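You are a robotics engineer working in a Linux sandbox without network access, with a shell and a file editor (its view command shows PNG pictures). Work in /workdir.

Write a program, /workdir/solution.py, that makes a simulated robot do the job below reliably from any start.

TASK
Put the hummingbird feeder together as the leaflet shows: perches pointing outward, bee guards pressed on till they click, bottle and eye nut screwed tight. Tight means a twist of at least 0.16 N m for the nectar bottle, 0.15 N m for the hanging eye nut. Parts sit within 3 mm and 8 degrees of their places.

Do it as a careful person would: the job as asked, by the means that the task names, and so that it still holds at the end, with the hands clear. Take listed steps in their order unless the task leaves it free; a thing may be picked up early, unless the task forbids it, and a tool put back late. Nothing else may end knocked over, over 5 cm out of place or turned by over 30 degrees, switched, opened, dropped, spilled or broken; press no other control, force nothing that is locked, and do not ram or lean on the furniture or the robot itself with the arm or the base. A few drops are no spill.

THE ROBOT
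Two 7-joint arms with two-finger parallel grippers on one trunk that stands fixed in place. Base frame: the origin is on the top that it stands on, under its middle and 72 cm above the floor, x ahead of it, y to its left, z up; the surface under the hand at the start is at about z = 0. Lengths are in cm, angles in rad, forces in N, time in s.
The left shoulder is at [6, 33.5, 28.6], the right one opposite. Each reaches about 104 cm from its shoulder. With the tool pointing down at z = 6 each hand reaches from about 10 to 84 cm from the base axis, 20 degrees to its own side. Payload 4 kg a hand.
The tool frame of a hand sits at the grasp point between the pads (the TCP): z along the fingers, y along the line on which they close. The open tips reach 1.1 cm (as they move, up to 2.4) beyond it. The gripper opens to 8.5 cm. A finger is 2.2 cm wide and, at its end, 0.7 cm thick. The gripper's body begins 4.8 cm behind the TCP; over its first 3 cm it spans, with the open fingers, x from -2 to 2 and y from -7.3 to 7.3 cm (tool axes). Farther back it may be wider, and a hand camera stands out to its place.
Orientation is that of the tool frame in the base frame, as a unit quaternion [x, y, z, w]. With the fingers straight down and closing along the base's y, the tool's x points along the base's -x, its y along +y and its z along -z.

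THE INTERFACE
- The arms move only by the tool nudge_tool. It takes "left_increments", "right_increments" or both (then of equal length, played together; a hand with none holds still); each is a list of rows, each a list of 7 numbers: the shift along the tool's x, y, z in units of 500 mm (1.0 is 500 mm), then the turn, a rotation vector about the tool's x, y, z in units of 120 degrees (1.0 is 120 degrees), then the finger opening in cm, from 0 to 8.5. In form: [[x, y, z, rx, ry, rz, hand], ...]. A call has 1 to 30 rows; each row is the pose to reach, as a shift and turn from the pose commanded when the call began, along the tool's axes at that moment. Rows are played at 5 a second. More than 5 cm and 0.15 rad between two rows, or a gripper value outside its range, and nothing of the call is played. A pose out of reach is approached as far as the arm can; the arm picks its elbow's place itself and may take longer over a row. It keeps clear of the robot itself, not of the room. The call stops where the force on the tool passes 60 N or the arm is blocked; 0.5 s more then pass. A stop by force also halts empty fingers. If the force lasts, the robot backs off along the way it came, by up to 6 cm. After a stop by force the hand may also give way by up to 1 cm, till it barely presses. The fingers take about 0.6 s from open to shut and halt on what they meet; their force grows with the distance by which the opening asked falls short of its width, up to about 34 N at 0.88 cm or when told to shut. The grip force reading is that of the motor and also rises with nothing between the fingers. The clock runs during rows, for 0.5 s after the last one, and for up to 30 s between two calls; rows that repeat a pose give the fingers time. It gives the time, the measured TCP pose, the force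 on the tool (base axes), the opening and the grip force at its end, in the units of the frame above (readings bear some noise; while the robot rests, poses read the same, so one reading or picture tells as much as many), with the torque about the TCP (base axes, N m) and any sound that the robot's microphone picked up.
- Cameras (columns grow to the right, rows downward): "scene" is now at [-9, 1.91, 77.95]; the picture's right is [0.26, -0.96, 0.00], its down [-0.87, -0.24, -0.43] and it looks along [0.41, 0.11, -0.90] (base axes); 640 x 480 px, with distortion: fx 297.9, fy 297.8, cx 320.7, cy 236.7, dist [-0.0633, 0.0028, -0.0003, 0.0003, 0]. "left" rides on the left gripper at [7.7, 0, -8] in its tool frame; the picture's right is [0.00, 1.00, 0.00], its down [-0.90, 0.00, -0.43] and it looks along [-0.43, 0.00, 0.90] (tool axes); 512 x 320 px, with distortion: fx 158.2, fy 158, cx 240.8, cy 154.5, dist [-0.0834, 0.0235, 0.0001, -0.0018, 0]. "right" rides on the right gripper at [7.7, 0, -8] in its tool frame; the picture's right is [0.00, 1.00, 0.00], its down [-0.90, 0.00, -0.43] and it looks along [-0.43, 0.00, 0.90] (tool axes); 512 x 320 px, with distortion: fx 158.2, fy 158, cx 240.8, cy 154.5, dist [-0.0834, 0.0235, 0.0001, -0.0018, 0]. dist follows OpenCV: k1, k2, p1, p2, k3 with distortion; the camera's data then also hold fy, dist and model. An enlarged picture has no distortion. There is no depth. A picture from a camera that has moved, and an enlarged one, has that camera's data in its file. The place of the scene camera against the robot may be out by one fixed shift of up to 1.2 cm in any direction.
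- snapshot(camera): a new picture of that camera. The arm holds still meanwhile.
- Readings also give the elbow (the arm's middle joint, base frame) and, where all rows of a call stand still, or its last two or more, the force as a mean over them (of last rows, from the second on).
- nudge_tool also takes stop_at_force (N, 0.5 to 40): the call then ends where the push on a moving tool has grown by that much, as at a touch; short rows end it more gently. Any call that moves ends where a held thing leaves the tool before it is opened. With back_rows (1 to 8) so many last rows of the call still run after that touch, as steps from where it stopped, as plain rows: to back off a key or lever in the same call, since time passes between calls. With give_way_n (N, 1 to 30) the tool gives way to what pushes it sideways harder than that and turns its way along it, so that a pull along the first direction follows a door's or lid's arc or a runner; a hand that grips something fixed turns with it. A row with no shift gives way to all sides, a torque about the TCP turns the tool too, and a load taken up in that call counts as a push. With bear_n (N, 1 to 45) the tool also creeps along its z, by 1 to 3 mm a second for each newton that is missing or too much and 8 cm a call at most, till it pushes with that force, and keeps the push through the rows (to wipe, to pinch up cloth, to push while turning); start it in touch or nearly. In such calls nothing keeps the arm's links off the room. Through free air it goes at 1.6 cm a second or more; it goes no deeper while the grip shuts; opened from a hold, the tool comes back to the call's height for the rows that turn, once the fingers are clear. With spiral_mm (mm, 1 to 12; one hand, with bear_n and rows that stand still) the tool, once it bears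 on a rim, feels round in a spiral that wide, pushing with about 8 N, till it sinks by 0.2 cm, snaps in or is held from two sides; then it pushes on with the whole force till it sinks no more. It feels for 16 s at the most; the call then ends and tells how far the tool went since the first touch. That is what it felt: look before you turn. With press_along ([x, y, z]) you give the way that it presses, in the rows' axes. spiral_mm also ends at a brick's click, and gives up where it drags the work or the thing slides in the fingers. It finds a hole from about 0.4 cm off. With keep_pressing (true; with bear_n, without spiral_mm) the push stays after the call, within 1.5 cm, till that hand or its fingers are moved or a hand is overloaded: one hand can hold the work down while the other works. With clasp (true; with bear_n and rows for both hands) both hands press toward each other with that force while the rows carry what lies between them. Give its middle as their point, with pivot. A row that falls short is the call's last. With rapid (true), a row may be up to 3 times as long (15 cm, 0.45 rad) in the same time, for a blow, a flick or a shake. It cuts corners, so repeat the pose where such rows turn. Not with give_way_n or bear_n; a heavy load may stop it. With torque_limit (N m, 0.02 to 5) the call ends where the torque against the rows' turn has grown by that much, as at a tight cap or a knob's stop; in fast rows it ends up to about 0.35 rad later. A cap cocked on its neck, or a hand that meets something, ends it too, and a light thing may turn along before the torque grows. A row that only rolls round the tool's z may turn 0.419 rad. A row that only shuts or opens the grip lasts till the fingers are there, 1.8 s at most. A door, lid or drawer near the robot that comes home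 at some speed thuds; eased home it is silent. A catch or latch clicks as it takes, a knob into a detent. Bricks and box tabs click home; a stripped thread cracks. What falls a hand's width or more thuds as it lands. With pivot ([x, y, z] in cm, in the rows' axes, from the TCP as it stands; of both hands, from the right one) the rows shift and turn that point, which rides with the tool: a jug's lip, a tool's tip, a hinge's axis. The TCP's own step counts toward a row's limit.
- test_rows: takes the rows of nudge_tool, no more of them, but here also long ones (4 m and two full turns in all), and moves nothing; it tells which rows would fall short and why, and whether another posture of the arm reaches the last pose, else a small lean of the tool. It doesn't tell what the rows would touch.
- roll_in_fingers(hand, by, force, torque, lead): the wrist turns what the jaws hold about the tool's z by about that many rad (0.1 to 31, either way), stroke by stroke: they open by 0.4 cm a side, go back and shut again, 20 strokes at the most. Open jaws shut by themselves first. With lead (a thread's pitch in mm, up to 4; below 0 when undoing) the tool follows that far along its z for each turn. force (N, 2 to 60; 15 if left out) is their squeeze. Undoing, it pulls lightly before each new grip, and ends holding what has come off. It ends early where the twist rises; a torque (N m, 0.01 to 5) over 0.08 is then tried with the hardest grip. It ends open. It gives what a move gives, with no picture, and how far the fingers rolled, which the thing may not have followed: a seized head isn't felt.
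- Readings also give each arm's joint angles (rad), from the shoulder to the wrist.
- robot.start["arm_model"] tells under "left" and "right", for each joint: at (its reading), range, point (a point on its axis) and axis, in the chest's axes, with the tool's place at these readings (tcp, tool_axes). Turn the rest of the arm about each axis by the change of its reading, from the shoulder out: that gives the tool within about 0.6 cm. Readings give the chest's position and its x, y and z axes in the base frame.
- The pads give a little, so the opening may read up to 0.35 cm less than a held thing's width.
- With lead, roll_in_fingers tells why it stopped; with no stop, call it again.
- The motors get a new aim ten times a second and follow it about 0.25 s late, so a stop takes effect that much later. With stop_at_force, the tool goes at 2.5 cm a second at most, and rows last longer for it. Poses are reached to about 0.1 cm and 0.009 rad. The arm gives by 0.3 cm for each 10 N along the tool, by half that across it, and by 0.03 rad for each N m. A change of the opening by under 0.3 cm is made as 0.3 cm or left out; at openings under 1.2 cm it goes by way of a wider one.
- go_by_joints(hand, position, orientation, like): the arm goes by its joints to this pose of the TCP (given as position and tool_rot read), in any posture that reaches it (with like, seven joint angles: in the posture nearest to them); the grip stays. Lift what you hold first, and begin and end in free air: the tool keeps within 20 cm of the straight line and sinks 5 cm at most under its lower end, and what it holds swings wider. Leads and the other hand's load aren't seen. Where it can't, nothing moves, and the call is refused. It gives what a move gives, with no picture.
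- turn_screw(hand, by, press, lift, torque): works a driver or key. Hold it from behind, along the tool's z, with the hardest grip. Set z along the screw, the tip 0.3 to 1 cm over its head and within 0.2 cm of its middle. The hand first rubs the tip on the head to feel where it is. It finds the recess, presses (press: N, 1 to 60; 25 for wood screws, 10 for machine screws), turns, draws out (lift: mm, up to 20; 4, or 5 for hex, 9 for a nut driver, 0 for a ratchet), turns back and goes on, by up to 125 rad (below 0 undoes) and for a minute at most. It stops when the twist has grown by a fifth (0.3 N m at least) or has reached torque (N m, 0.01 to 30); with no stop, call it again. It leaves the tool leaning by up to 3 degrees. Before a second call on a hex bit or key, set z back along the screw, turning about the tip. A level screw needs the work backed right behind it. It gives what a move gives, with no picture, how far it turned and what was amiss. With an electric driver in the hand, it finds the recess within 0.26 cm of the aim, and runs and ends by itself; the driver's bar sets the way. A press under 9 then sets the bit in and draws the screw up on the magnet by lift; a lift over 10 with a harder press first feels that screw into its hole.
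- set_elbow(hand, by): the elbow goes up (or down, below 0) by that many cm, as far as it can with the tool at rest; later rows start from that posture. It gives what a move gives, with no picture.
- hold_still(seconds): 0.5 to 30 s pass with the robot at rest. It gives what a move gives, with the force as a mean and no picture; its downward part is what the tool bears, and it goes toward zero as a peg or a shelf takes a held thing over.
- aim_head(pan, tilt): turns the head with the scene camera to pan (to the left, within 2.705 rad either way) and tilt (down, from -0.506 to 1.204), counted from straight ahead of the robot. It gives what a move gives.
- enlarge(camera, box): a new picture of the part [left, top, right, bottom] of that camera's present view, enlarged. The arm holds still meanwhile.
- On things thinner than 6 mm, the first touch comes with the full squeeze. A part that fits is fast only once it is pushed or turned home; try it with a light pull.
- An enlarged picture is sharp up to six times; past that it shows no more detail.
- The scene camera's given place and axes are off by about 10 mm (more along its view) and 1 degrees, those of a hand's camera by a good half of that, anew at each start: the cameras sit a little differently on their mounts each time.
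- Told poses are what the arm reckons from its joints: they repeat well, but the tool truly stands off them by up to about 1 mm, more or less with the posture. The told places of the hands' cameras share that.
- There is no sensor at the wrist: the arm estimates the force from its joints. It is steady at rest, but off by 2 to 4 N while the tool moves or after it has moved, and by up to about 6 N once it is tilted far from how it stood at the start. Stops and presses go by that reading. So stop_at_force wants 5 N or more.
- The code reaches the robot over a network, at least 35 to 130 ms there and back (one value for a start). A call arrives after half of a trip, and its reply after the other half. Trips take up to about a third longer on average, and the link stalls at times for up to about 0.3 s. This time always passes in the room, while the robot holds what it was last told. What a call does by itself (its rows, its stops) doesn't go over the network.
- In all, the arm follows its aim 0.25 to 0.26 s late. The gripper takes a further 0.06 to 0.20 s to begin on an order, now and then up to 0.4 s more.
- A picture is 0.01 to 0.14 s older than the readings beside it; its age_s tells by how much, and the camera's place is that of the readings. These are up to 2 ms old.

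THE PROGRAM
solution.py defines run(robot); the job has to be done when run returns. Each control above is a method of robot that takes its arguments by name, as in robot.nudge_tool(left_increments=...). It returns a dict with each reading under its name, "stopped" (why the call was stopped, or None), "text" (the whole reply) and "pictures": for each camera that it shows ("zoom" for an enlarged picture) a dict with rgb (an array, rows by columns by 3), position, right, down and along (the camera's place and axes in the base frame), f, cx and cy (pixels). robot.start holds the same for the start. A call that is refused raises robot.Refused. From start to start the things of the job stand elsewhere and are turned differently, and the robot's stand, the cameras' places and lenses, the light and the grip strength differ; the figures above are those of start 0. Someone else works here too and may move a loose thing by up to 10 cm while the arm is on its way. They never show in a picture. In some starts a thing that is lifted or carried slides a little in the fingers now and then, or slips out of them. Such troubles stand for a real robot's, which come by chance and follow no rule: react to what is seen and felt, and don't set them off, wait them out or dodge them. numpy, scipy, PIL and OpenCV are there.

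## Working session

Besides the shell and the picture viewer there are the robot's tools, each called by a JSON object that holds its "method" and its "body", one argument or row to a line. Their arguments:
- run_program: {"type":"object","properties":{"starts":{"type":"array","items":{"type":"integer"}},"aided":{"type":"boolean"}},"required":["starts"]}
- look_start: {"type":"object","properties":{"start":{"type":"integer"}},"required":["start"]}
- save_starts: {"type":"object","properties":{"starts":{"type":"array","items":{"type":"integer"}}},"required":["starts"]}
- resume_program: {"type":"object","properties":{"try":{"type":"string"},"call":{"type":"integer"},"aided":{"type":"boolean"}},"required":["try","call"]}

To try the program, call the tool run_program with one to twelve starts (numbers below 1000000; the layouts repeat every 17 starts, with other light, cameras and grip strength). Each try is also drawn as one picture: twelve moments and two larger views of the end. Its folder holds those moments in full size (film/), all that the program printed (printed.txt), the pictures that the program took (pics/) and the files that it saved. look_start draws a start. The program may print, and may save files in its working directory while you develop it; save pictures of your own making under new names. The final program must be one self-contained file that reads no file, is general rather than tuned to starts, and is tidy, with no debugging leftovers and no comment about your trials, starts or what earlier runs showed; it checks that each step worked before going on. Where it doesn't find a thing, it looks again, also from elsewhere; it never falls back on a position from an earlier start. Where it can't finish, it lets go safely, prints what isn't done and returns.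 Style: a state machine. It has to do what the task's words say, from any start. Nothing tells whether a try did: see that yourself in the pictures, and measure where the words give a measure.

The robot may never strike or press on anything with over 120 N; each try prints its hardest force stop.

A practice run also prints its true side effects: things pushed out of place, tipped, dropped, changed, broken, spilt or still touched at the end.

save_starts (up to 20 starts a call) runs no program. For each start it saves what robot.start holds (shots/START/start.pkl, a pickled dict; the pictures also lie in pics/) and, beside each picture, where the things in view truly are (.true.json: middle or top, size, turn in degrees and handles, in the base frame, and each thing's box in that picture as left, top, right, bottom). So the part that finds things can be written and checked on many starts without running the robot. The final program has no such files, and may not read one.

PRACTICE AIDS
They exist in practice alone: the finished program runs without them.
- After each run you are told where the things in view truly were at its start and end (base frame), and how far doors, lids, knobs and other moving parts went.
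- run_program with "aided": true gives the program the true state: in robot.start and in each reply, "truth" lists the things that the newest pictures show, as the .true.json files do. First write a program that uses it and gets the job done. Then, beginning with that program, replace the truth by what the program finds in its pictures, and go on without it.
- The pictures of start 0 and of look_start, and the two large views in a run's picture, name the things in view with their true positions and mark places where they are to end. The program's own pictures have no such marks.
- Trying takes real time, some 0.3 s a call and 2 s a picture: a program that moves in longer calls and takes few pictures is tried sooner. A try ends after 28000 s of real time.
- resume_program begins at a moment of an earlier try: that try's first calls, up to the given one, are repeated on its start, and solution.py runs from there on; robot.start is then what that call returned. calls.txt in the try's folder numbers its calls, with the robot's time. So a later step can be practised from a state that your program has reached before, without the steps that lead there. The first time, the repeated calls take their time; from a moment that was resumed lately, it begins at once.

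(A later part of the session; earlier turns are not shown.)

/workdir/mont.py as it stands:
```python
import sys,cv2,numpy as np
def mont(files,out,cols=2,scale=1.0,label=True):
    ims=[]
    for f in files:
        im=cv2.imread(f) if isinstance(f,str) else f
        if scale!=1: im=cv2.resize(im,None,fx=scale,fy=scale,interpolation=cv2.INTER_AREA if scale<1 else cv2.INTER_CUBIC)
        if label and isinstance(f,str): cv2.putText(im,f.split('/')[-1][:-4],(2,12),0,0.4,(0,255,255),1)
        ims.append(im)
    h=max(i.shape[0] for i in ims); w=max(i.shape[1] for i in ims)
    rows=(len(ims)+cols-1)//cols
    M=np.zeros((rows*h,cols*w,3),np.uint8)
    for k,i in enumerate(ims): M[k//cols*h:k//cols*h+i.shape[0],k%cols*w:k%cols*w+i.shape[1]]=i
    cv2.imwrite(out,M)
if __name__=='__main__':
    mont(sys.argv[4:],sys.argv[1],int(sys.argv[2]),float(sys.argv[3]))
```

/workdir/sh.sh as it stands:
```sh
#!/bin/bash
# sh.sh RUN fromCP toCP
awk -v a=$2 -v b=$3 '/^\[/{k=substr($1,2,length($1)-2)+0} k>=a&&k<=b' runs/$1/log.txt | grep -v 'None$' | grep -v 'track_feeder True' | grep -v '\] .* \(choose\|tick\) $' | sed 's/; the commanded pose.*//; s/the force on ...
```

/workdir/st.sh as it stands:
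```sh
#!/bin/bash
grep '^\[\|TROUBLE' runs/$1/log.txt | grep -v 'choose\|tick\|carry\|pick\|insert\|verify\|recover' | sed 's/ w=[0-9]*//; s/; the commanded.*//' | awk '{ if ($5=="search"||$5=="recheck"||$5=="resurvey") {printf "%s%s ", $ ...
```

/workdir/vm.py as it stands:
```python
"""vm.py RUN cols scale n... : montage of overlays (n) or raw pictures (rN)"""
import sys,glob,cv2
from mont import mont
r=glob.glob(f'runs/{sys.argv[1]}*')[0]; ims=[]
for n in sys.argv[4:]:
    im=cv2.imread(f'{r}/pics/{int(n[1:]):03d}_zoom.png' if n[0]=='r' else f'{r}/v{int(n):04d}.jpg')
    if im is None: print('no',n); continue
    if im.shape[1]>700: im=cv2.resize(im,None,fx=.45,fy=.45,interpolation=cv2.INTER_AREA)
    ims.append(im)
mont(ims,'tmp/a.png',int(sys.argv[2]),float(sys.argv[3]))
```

View /workdir/tmp/a.png

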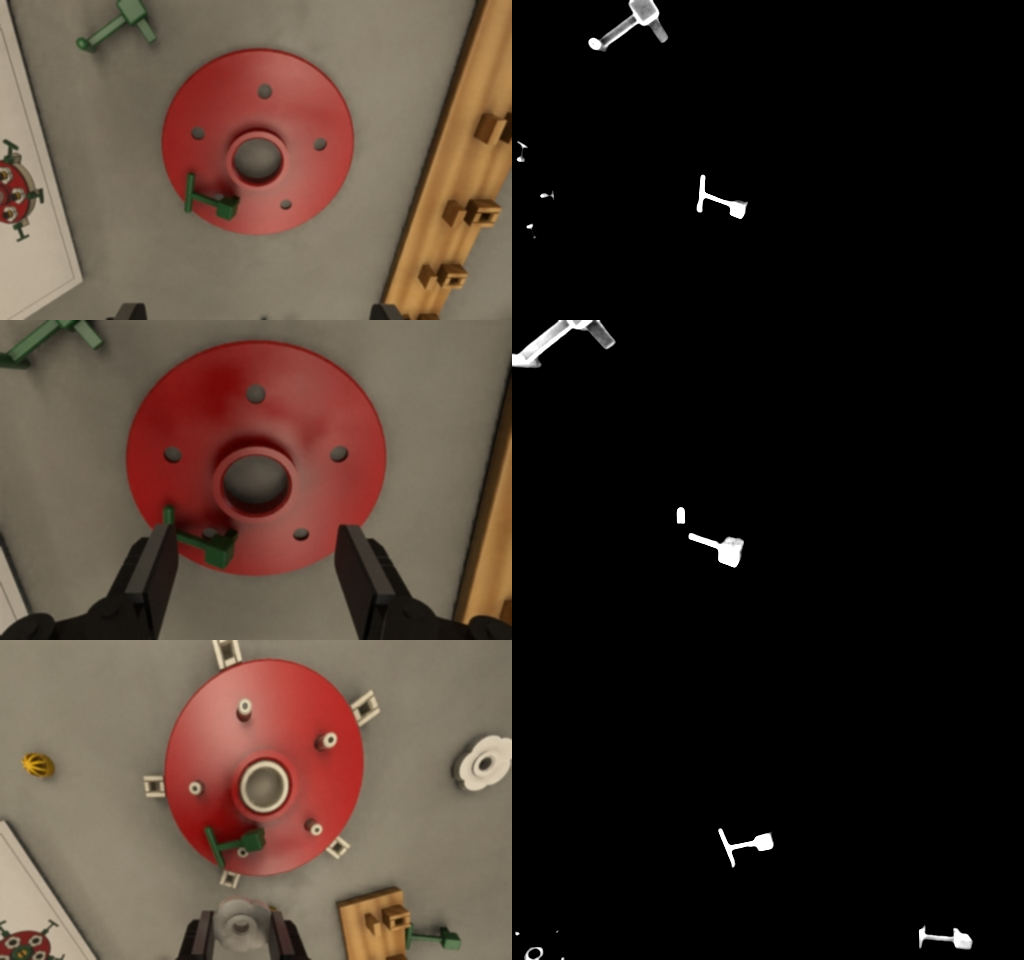

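```bash
cd /workdir; ./st.sh 016_start72 150 | tail -n 42; grep -n 'slipped\|left the tool' runs/016_start72/log.txt | cut -c1-120
```

```text
[142] #529 t=1061 cpu=283 make_plan bee guard [57.05 -7.31  3.75] tilt 128 s 0.62
[144]searc [146]searc 
[148] #537 t=1108 cpu=303 look bee guard [57.05 -7.31  3.75] tilt 128 s 0.62
[150] #540 t=1113 cpu=306 look bee guard [57.17 -8.03  2.35] tilt 0 s 0.78
[151] #547 t=1132 cpu=316 make_plan bee guard [56.9  -7.3   3.75] tilt 130 s 0.61
[153] #547 t=1132 cpu=339 look bee guard [56.9  -7.3   3.75] tilt 130 s 0.61
[154] #554 t=1180 cpu=351 make_plan bee guard [56.87 -7.3   3.75] tilt 126 s 0.60
[156] #554 t=1180 cpu=365 look bee guard [56.87 -7.3   3.75] tilt 126 s 0.60
[157] #561 t=1215 cpu=375 make_plan bee guard [56.88 -7.3   3.75] tilt 126 s 0.64
TROUBLE the bee guard slipped out of the fingers
[162] #574 t=1254 cpu=393 look bee guard [56.77 -6.85  2.35] tilt 0 s 0.74
[163] #581 t=1271 cpu=404 make_plan bee guard [56.38 -7.02  3.69] tilt 126 s 0.62
[165] #581 t=1271 cpu=420 look bee guard [56.38 -7.02  3.69] tilt 126 s 0.62
[167] #584 t=1304 cpu=424 look bee guard [57.19 -7.06  2.35] tilt 0 s 0.80
[169] #587 t=1312 cpu=426 look bee guard [57.   -7.08  2.35] tilt 0 s 0.78
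[171] #590 t=1316 cpu=430 look bee guard [56.96 -7.08  2.35] tilt 0 s 0.79
[172] #597 t=1337 cpu=443 make_plan bee guard [56.42 -6.99  3.76] tilt 128 s 0.59
[174] #597 t=1337 cpu=461 look bee guard [56.42 -6.99  3.76] tilt 128 s 0.59
[175] #604 t=1380 cpu=474 make_plan bee guard [56.4  -7.03  3.72] tilt 125 s 0.63
[177]resur [179]searc 
[181] #618 t=1421 cpu=498 look bee guard [56.4  -7.03  3.72] tilt 125 s 0.63
[183] #623 t=1433 cpu=502 look bee guard [56.97 -7.9   2.35] tilt 0 s 0.79
[185] #628 t=1443 cpu=505 look bee guard [56.78 -7.35  2.35] tilt 0 s 0.76
[187]searc [189]searc [191]searc [193]searc [195]searc [197]searc [199]searc [201]searc [203]searc [205]searc [207]resur 
[209] #677 t=1559 cpu=542 look bee guard [57.59 -7.7   2.35] tilt 0 s 0.78
[210] #684 t=1585 cpu=553 make_plan bee guard [56.57 -6.99  3.81] tilt 129 s 0.58
[212] #684 t=1585 cpu=568 look bee guard [56.57 -6.99  3.81] tilt 129 s 0.58
[213] #691 t=1621 cpu=579 make_plan bee guard [56.57 -6.98  3.8 ] tilt 129 s 0.59
[215]searc [217]searc 
[219] #699 t=1668 cpu=597 look bee guard [56.57 -6.98  3.8 ] tilt 129 s 0.59
[220] #707 t=1684 cpu=608 make_plan bee guard [56.59 -6.98  3.81] tilt 131 s 0.66
[222]searc [224]searc 
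[226] #715 t=1724 cpu=627 look bee guard [56.59 -6.98  3.81] tilt 131 s 0.66
[227] #723 t=1745 cpu=639 make_plan bee guard [56.57 -6.99  3.78] tilt 128 s 0.67
[229]searc [231]searc 
[233] #731 t=1791 cpu=660 look bee guard [56.57 -6.99  3.78] tilt 128 s 0.67
[234] #738 t=1816 cpu=672 make_plan bee guard [56.52 -7.02  3.73] tilt 126 s 0.63
[236]searc [238]searc 
[240] #746 t=1858 cpu=694 look bee guard [56.52 -7.02  3.73] tilt 126 s 0.63
[241] #753 t=1876 cpu=706 make_plan bee guard [56.58 -6.99  3.79] tilt 129 s 0.57
[243] #753 t=1876 cpu=721 give_up 
[244] #754 t=1902 cpu=721 end 
453:   569 nudge_tool stopped in row 4 (left hand): the held thing left the tool; the commanded pose is now the measured
455:TROUBLE the bee guard slipped out of the fingers
```

```bash
cd /workdir; ./st.sh 016_start67 150 | tail -n 50; grep -A40 -m1 'Traceback' runs/016_start67/log.txt | cut -c1-160 | tail -n 18
```

```text
[15] #82 t=238 cpu=76 make_plan perch [88.15  5.2   0.95] tilt 89 s 0.77
[18] #94 t=264 cpu=79 set_down 
[20] #98 t=271 cpu=79 look cover [84.08 -1.78 -0.1 ] tilt 0 s 0.86
[21] #102 t=277 cpu=80 make_plan cover [84.1  -1.69 -0.05] tilt 0 s 0.78
[28] #125 t=325 cpu=89 look flower [ 35.22 -14.75   0.  ] tilt 0 s 0.73
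[29] #129 t=333 cpu=94 make_plan flower [ 34.92 -14.61  -0.01] tilt 0 s 0.82
[36] #152 t=377 cpu=102 look flower [44.12 -3.42  1.89] tilt 90 s 0.70
[38] #155 t=382 cpu=105 look flower [35.64 -3.45 -0.03] tilt 0 s 0.61
[39] #159 t=388 cpu=108 make_plan flower [35.79 -3.54  0.01] tilt 0 s 0.82
[46] #182 t=425 cpu=112 look flower [ 40.2  -22.55   1.86] tilt 85 s 0.52
[48] #186 t=436 cpu=113 look flower [ 31.72 -20.77   0.04] tilt 0 s 0.66
[49] #190 t=440 cpu=115 make_plan flower [ 31.77 -20.69   0.  ] tilt 0 s 0.82
[56] #215 t=495 cpu=119 look flower [ 41.89 -35.02   1.81] tilt 80 s 0.68
[58] #219 t=503 cpu=120 look flower [ 52.07 -41.28   1.08] tilt 40 s 0.55
[60]searc 
[62] #226 t=516 cpu=123 look flower [17.81 11.82 -0.  ] tilt 0 s 0.65
[63] #230 t=520 cpu=125 make_plan flower [17.85 11.91  0.  ] tilt 0 s 0.85
[70]searc [72]searc 
[74] #260 t=578 cpu=133 look flower [ 9.14 40.41  2.09] tilt 117 s 0.47
[76]searc [78]resur 
[80] #281 t=614 cpu=149 look flower [34.13 22.99  0.  ] tilt 0 s 0.81
[81] #285 t=627 cpu=151 make_plan flower [34.09 22.68  0.02] tilt 0 s 0.81
[88] #311 t=670 cpu=156 look bee guard [42.35  3.35  0.01] tilt 0 s 0.59
[89] #315 t=676 cpu=158 make_plan bee guard [42.53  3.34  0.02] tilt 0 s 0.78
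[94] #338 t=712 cpu=167 press 
[97] #346 t=726 cpu=168 look bee guard [32.47  6.49 -0.  ] tilt 0 s 0.73
[98] #351 t=737 cpu=170 make_plan bee guard [32.76  6.5   0.02] tilt 0 s 0.78
[103] #375 t=786 cpu=175 press 
[106] #383 t=802 cpu=176 look bee guard [27.41  9.65 -0.01] tilt 0 s 0.68
[107] #388 t=808 cpu=178 make_plan bee guard [27.81  9.72  0.02] tilt 0 s 0.80
[112] #411 t=843 cpu=184 press 
[115] #419 t=857 cpu=185 look bee guard [17.47 30.11 -0.  ] tilt 0 s 0.73
[117] #425 t=870 cpu=186 look bee guard [ 5.6  11.51 -0.  ] tilt 0 s 0.61
[118] #429 t=875 cpu=188 make_plan bee guard [ 5.72 11.39  0.  ] tilt 0 s 0.76
[123] #452 t=908 cpu=193 press 
[126]searc [128]searc [130]searc [132]resur 
[134] #481 t=948 cpu=205 look bee guard [17.37 30.04 -0.  ] tilt 0 s 0.69
[136]searc [138]searc [140]searc [142]searc [144]searc [146]searc [148]searc [150]searc [152]searc [154]searc [156]searc 
TROUBLE Traceback (most recent call last):
[159]resur 
TROUBLE Traceback (most recent call last):
[162]searc 
TROUBLE Traceback (most recent call last):
[165]searc [167]searc [169]searc [171]searc [173]searc [175]searc [177]searc [179]searc [181]searc [183]searc [185]resur 
[187] #576 t=1206 cpu=241 look bee guard [17.62 30.34 -0.  ] tilt 0 s 0.66
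[189]searc [191]searc [193]searc [195]searc [197]searc [199]searc [201]searc [203]searc [205]searc [207]searc [209]searc [211]resur 
[213] #639 t=1376 cpu=264 look bee guard [17.39 30.08 -0.  ] tilt 0 s 0.66
[215]searc [217]searc 
[219] #653 t=1429 cpu=267 give_up 
[220] #654 t=1434 cpu=268 end 
  File "solution.py", line 1925, in route
    able = free(far)
  File "solution.py", line 1914, in free
    return room(q) >= np.minimum(need.min(axis=1), MARGIN)
           ~~~~^^^
  File "solution.py", line 1908, in room
    return self.room(arm, q, opening, load, skip, MARGIN + 0.1, other, floor=0.28)
           ~~~~~~~~~^^^^^^^^^^^^^^^^^^^^^^^^^^^^^^^^^^^^^^^^^^^^^^^^^^^^^^^^^^^^^^
  File "solution.py", line 1876, in room
    return np.min([self.world.clearance(lower, np.vstack([self.body.trunk, mate]), skip, limit, floor),
                   ~~~~~~~~~~~~~~~~~~~~^^^^^^^^^^^^^^^^^^^^^^^^^^^^^^^^^^^^^^^^^^^^^^^^^^^^^^^^^^^^^^^
  File "solution.py", line 1613, in clearance
    room = np.minimum(room - radii, ball_room(flat, obstacles, limit))
                                    ~~~~~~~~~^^^^^^^^^^^^^^^^^^^^^^^^
  File "solution.py", line 1557, in ball_room
    outside = norm(np.clip(obstacles[:, :3], centres.min(axis=0), centres.max(axis=0)) - obstacles[:, :3])
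                                             ~~~~~~~~~~~^^^^^^^^
```

```bash
cd /workdir; ./sh.sh 016_start67 115 116; ./sh.sh 016_start67 134 135; ./sh.sh 016_start67 187 188; ls runs/016_start67/v04[2-9]*.jpg runs/016_start67/v05[78]*.jpg | sed 's/.*v0*//; s/.jpg//' | tr '\n' ' '; echo;  ls runs/016_start72/v0[45]*.jpg | sed 's/.*v0*//; s/.jpg//' | tr '\n' ' '; ./st.sh 016_start72 150 | tail -n 62 | head -n 21
```

```text
[115] #419 t=857 cpu=185 look bee guard [17.47 30.11 -0.  ] tilt 0 s 0.73
[134] #481 t=948 cpu=205 look bee guard [17.37 30.04 -0.  ] tilt 0 s 0.69
[187] #576 t=1206 cpu=241 look bee guard [17.62 30.34 -0.  ] tilt 0 s 0.66
424 425 428 429 433 441 442 445 451 452 456 464 467 470 481 485 486 491 497 576 580 581 586 
405 406 410 421 424 425 428 431 432 436 444 445 448 454 455 459 466 467 472 480 481 484 490 491 495 502 503 506 510 513 514 517 522 525 526 529 533 537 540 543 544 547 550 551 554 557 558 561 565 574 577 578 581 584 587 590 593 594 597 [97] #364 t=706 cpu=172 look bee guard [16.33 -9.01 -0.03] tilt 0 s 0.72
[98] #368 t=711 cpu=173 make_plan bee guard [16.52 -9.   -0.02] tilt 0 s 0.80
[103] #393 t=750 cpu=179 press 
[106] #401 t=763 cpu=180 look bee guard [ 3.61 13.7  -0.01] tilt 0 s 0.67
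[107] #406 t=772 cpu=182 make_plan bee guard [ 3.79 13.6   0.01] tilt 0 s 0.78
TROUBLE the right arm was stopped on its way: None
[112] #421 t=805 cpu=185 look bee guard [57.12 -7.77  2.34] tilt 0 s 0.74
[113] #428 t=820 cpu=195 make_plan bee guard [56.82 -7.3   3.76] tilt 126 s 0.66
[115] #428 t=820 cpu=211 look bee guard [30.68 -2.2   0.  ] tilt 0 s 0.75
[116] #432 t=847 cpu=213 make_plan bee guard [30.61 -2.61 -0.02] tilt 0 s 0.79
[121] #455 t=878 cpu=219 press 
[124] #463 t=892 cpu=220 look bee guard [ 6.29 21.74  0.  ] tilt 0 s 0.69
[125] #467 t=899 cpu=222 make_plan bee guard [ 6.23 21.79 -0.  ] tilt 0 s 0.80
[130] #491 t=946 cpu=230 press 
[133] #499 t=960 cpu=231 look bee guard [56.82 -7.3   3.76] tilt 126 s 0.66
[134] #506 t=976 cpu=242 make_plan bee guard [57.04 -7.31  3.71] tilt 127 s 0.63
[136]searc 
[138] #510 t=1008 cpu=257 look bee guard [57.04 -7.31  3.71] tilt 127 s 0.63
[139] #517 t=1026 cpu=269 make_plan bee guard [57.14 -7.4   3.16] tilt 9 s 0.46
[141] #522 t=1043 cpu=271 look bee guard [57.14 -7.4   3.16] tilt 9 s 0.46
[142] #529 t=1061 cpu=283 make_plan bee guard [57.05 -7.31  3.75] tilt 128 s 0.62
```

```bash
cd /workdir; python vm.py 016_start72 4 0.8 421 424 425 428 502 503 506 565 574 577 578 581; cp tmp/a.png tmp/b.png; python vm.py 016_start67 3 0.8 424 485 486 491 580 581 586;  ./sh.sh 016_start72 113 114; ./sh.sh 016_start72 134 135; ./sh.sh 016_start72 157 161
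```

```text
[113] #428 t=820 cpu=195 make_plan bee guard [56.82 -7.3   3.76] tilt 126 s 0.66
[134] #506 t=976 cpu=242 make_plan bee guard [57.04 -7.31  3.71] tilt 127 s 0.63
[157] #561 t=1215 cpu=375 make_plan bee guard [56.88 -7.3   3.75] tilt 126 s 0.64
   transfer left aside 0 ROUGH 1.35 lean 12>14 w 1.9 open 2.5 3.7 to [40.39 12.42  1.13] tilt 117
[158] #561 t=1215 cpu=390 pick 
   565 track True [ 0.01 -0.02  0.04  1.8   2.74  0.62] z 2.50 s 0.76
   569 nudge_tool stopped in row 4 (left hand): the held thing left the tool
[159] #569 t=1246 cpu=391 carry 
TROUBLE the bee guard slipped out of the fingers
[160] #569 t=1246 cpu=391 recover 
```

View /workdir/tmp/b.png

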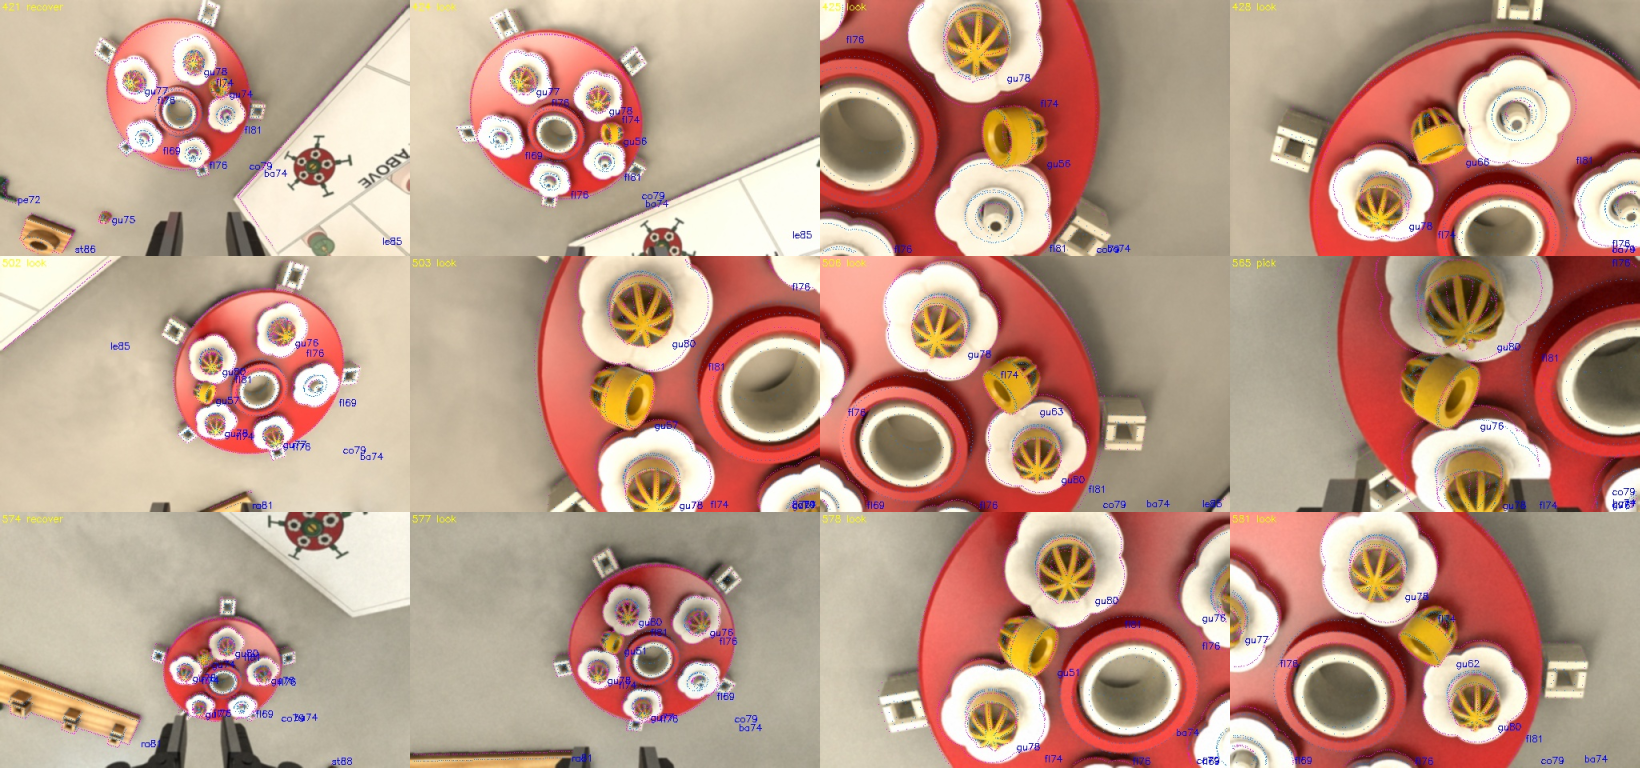

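View /workdir/tmp/a.png

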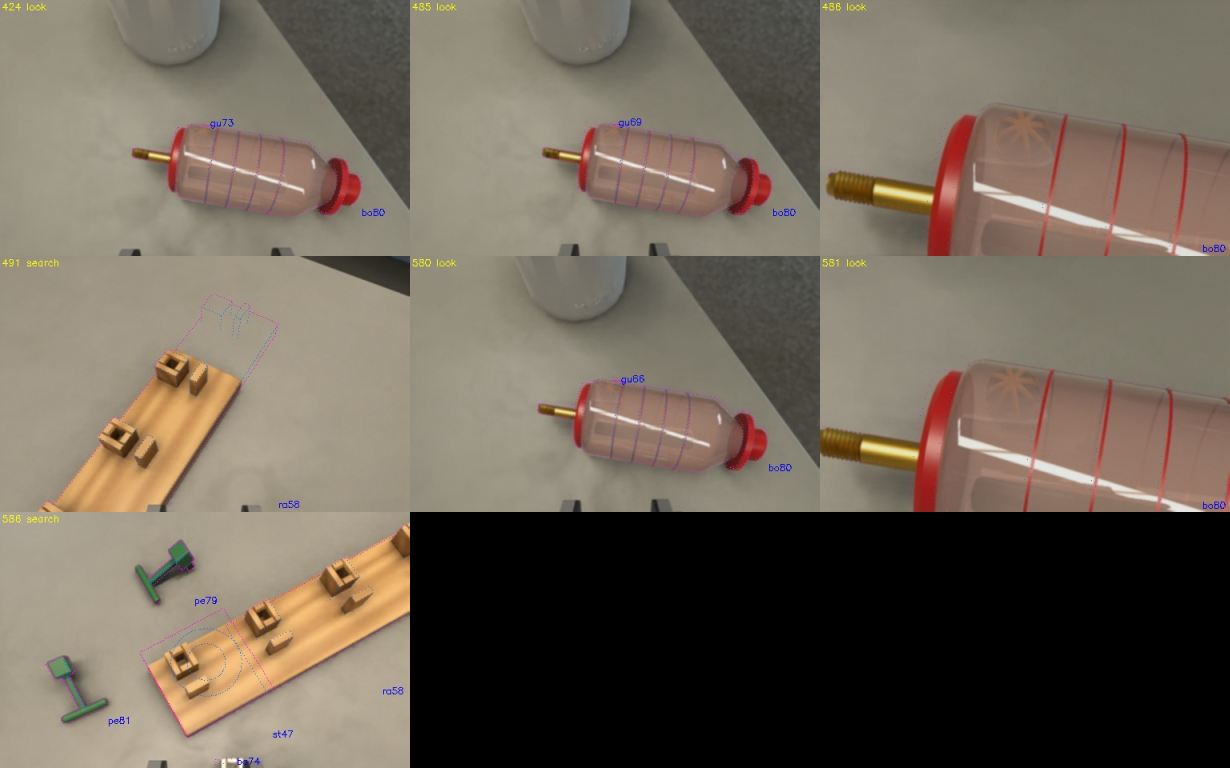

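```bash
cd /workdir; ./st.sh 016_start66 150 | tail -n 60; ls runs/016_start66/v0*.jpg | sed 's/.*v0*//; s/.jpg//' | tr '\n' ' '
```

```text
[6] #49 t=138 cpu=55 look perch [38.19 43.71  1.2 ] tilt 24 s 0.55
[7] #56 t=156 cpu=64 make_plan perch [38.42 43.83  1.3 ] tilt 23 s 0.76
[10] #68 t=182 cpu=68 set_down 
[12] #72 t=188 cpu=68 look cover [41.95 40.23  0.  ] tilt 0 s 0.87
[13] #77 t=202 cpu=70 make_plan cover [41.9  40.25 -0.  ] tilt 0 s 0.91
[20] #101 t=245 cpu=79 look flower [ 35.8  -11.98   0.  ] tilt 0 s 0.82
[21] #105 t=253 cpu=81 make_plan flower [ 35.76 -11.94   0.05] tilt 0 s 0.84
[28] #128 t=287 cpu=87 look flower [29.06 32.68  1.48] tilt 60 s 0.48
[30] #131 t=297 cpu=89 look flower [  6.49 -25.31   0.  ] tilt 0 s 0.85
[31] #135 t=306 cpu=91 make_plan flower [  6.27 -24.84   0.03] tilt 0 s 0.81
TROUBLE the flower slipped out of the fingers
[37] #157 t=352 cpu=97 look flower [23.29  6.42  2.38] tilt 0 s 0.86
[38] #164 t=366 cpu=107 make_plan flower [23.77  6.42  3.85] tilt 158 s 0.70
TROUBLE the grip on the flower is not as planned
[42] #175 t=401 cpu=110 look flower [23.87  6.47  3.79] tilt 159 s 0.63
[44] #178 t=407 cpu=112 look flower [20.64  2.32  2.37] tilt 1 s 0.67
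[45] #185 t=424 cpu=123 make_plan flower [20.58  2.31  2.49] tilt 1 s 0.73
TROUBLE the fingers did not get to the flower
[49] #192 t=440 cpu=125 look flower [12.78  1.68  2.06] tilt 94 s 0.46
[51] #195 t=444 cpu=127 look flower [55.16 -3.53  1.48] tilt 60 s 0.53
[53] #198 t=452 cpu=129 look flower [17.68 46.06 -0.  ] tilt 0 s 0.66
[55] #203 t=470 cpu=133 look flower [20.59  2.32  2.45] tilt 0 s 0.72
[56] #210 t=492 cpu=145 make_plan flower [20.52  2.41  2.51] tilt 0 s 0.72
[59] #223 t=514 cpu=151 replan 
[65] #237 t=534 cpu=154 look flower [18.25  6.59  2.38] tilt 0 s 0.50
[67] #241 t=539 cpu=157 look flower [21.66  5.27  2.35] tilt 0 s 0.77
[68] #248 t=556 cpu=169 make_plan flower [21.8   5.39  3.44] tilt 179 s 0.74
TROUBLE the grip on the flower is not as planned
[72] #257 t=586 cpu=172 look flower [21.8   5.42  3.37] tilt 180 s 0.79
[73] #264 t=610 cpu=186 make_plan flower [21.35  6.93  3.4 ] tilt 180 s 0.66
TROUBLE the grip on the flower is not as planned
[77] #274 t=642 cpu=188 look flower [23.9   0.86  3.97] tilt 58 s 0.46
[79] #277 t=645 cpu=190 look flower [28.52 34.66 -0.  ] tilt 0 s 0.63
[81] #280 t=655 cpu=193 look flower [17.63 46.28 -0.  ] tilt 0 s 0.74
[83] #283 t=660 cpu=198 look flower [27.   38.88  2.13] tilt 113 s 0.59
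[85] #286 t=668 cpu=201 look flower [17.94 45.78 -0.  ] tilt 0 s 0.65
[87]searc [89]searc [91]searc [93]resur 
TROUBLE the right arm finds no way to its goal
[96]searc [98]searc 
[100] #312 t=742 cpu=228 look flower [19.95  4.07  4.16] tilt 80 s 0.60
[102] #315 t=748 cpu=231 look flower [21.03  6.6   2.35] tilt 0 s 0.75
[103] #322 t=766 cpu=242 make_plan flower [21.33  6.75  3.36] tilt 178 s 0.67
TROUBLE the grip on the flower is not as planned
[107] #331 t=786 cpu=244 look flower [21.32  6.76  3.32] tilt 179 s 0.77
[109] #334 t=791 cpu=248 look flower [17.11  2.75  2.35] tilt 0 s 0.85
[110] #341 t=811 cpu=260 make_plan flower [16.85  3.1   2.5 ] tilt 1 s 0.73
TROUBLE the feeder is not to be found
[114] #362 t=888 cpu=279 replan 
TROUBLE the feeder is not to be found
[117] #375 t=934 cpu=295 replan 
TROUBLE the feeder is not to be found
[120] #388 t=980 cpu=311 replan 
TROUBLE the feeder is not to be found
[123] #401 t=1033 cpu=328 replan 
[125] #404 t=1053 cpu=329 set_down 
[127] #408 t=1060 cpu=329 look flower [ 62.04 -15.01   0.  ] tilt 0 s 0.68
[128] #412 t=1063 cpu=331 make_plan flower [ 61.88 -15.08  -0.  ] tilt 0 s 0.81
TROUBLE the feeder is not to be found
[131] #434 t=1134 cpu=348 give_up 
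[132] #440 t=1156 cpu=349 end 
12 15 18 22 26 31 34 37 40 42 44 46 49 52 53 56 60 68 77 82 90 91 94 100 101 104 105 109 117 118 121 127 128 131 134 135 139 146 147 150 157 160 161 164 170 178 181 182 185 189 195 198 203 206 207 210 214 221 222 223 226 227 230 236 237 240 241 244 245 248 252 260 261 264 269 277 280 283 286 289 290 293 296 301 306 309 312 315 318 319 322 326 334 337 338 341 345 352 353 354 356 358 360 362 365 366 367 369 371 373 375 378 379 380 382 384 386 388 391 392 393 395 397 399 401 404 411 412 416 424 425 426 428 430 432 434 
```

```bash
cd /workdir; python vm.py 016_start66 4 0.8 127 146 147 150 157 161 170 181 189 214 222 236 245 252 269 326 337 345 353 354; ./sh.sh 016_start66 31 46; ./sh.sh 016_start66 56 74
```

```text
[31] #135 t=306 cpu=91 make_plan flower [  6.27 -24.84   0.03] tilt 0 s 0.81
   transfer left seat 0  1.69 lean 10>10 w 3.6 open 5.4 4.7 to [24.38  8.98  2.39] tilt 0
[32] #135 t=306 cpu=93 pick 
   139 track True [ 0.03 -0.13  0.06 -0.66  0.04  0.03] z 0.07 s 0.84
[33] #143 t=332 cpu=93 carry 
   146 measure_load True [ 0.13 -0.08  0.06 -0.18 -0.05  0.32] s 0.75 w 3.31 y 0.07
[34] #147 t=336 cpu=95 insert 
   150 measure_load True [ 0.01 -0.   -0.    0.12 -0.02  0.21] s 0.78 w 3.31 y 0.07
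    local [ 0.03 -0.06 -0.03] 0.88 0.39
   151 nudge_tool stopped in row 1 (left hand): the held thing left the tool
   152 nudge_tool stopped in row 22 (left hand): force
TROUBLE the flower slipped out of the fingers
[35] #152 t=346 cpu=95 recover 
[37] #157 t=352 cpu=97 look flower [23.29  6.42  2.38] tilt 0 s 0.86
[38] #164 t=366 cpu=107 make_plan flower [23.77  6.42  3.85] tilt 158 s 0.70
   transfer right aside 0  1.09 lean 34>69 w 3.6 open 5.4 5.4 to [ 62.05 -15.42   4.15] tilt 62
[39] #164 t=366 cpu=109 pick 
   170 track True [ 0.11  0.04 -0.06  0.17 -0.72  0.12] z 2.29 s 0.63
TROUBLE the grip on the flower is not as planned
[40] #175 t=401 cpu=110 recover 
[42] #175 t=401 cpu=110 look flower [23.87  6.47  3.79] tilt 159 s 0.63
[44] #178 t=407 cpu=112 look flower [20.64  2.32  2.37] tilt 1 s 0.67
[45] #185 t=424 cpu=123 make_plan flower [20.58  2.31  2.49] tilt 1 s 0.73
   transfer right seat 0  0.83 lean 1>0 w 3.6 open 4.2 5.4 to [24.34  8.99  2.43] tilt 0
[46] #185 t=424 cpu=124 pick 
   189 track True [ 0.    0.01 -0.04  0.64 -0.07  0.12] z 2.44 s 0.72
   191 nudge_tool stopped in row 9 (right hand): force
TROUBLE the fingers did not get to the flower
[56] #210 t=492 cpu=145 make_plan flower [20.52  2.41  2.51] tilt 0 s 0.72
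   transfer left seat 0  0.84 lean 0>0 w 3.6 open 4.2 5.4 to [17.25  3.55  2.42] tilt 0
[57] #210 t=492 cpu=145 pick 
   214 track True [ 0.03  0.   -0.02 -0.21 -0.08  0.09] z 2.49 s 0.76
[58] #218 t=511 cpu=146 carry 
   221 measure_load True [-0.05  0.07  0.04 -0.31 -0.07  1.72] s 0.75 w 3.31 y 0.06
   222 track_feeder False [0. 0. 0. 0. 0. 0.] s [0.2  0.11]
   223 track_feeder False [0. 0. 0. 0. 0. 0.] s [0.12 0.19]
   223 find_feeder True [ -1.89  -0.94  -0.03  -0.05   0.06 137.44]
[59] #223 t=514 cpu=151 replan 
[60] #223 t=514 cpu=151 carry 
   226 measure_load True [-0.03  0.    0.03 -0.03 -0.23  0.45] s 0.76 w 3.31 y 0.06
[61] #227 t=521 cpu=152 insert 
   230 measure_load True [-0.01 -0.    0.01  0.01 -0.11  0.05] s 0.78 w 3.31 y 0.06
    local [ 0.05  0.05 -0.01] 0.74 0.72
   232 nudge_tool stopped in row 18 (left hand): force
    release at [ 0.1  -0.02  0.01]
[62] #234 t=533 cpu=153 verify 
   237 seated True [-0.02 -0.01  0.05  0.43 -0.29  0.  ] s 0.83 seen 0.92
[65] #237 t=534 cpu=154 look flower [18.25  6.59  2.38] tilt 0 s 0.50
[67] #241 t=539 cpu=157 look flower [21.66  5.27  2.35] tilt 0 s 0.77
[68] #248 t=556 cpu=169 make_plan flower [21.8   5.39  3.44] tilt 179 s 0.74
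   transfer left aside 0  1.03 lean 50>50 w 3.6 open 5.4 5.4 to [38.07 11.99  0.9 ] tilt 180
[69] #248 t=556 cpu=171 pick 
   252 track True [ 0.    0.03 -0.07  0.85 -0.03  0.05] z 2.47 s 0.79
TROUBLE the grip on the flower is not as planned
[70] #257 t=586 cpu=172 recover 
[72] #257 t=586 cpu=172 look flower [21.8   5.42  3.37] tilt 180 s 0.79
[73] #264 t=610 cpu=186 make_plan flower [21.35  6.93  3.4 ] tilt 180 s 0.66
   transfer left aside 0  1.10 lean 60>58 w 3.6 open 5.4 5.4 to [46.89  0.35  4.2 ] tilt 62
[74] #264 t=610 cpu=187 pick 
   269 track True [-0.02  0.05 -0.05  0.72 -0.22  0.41] z 2.44 s 0.74
TROUBLE the grip on the flower is not as planned
```

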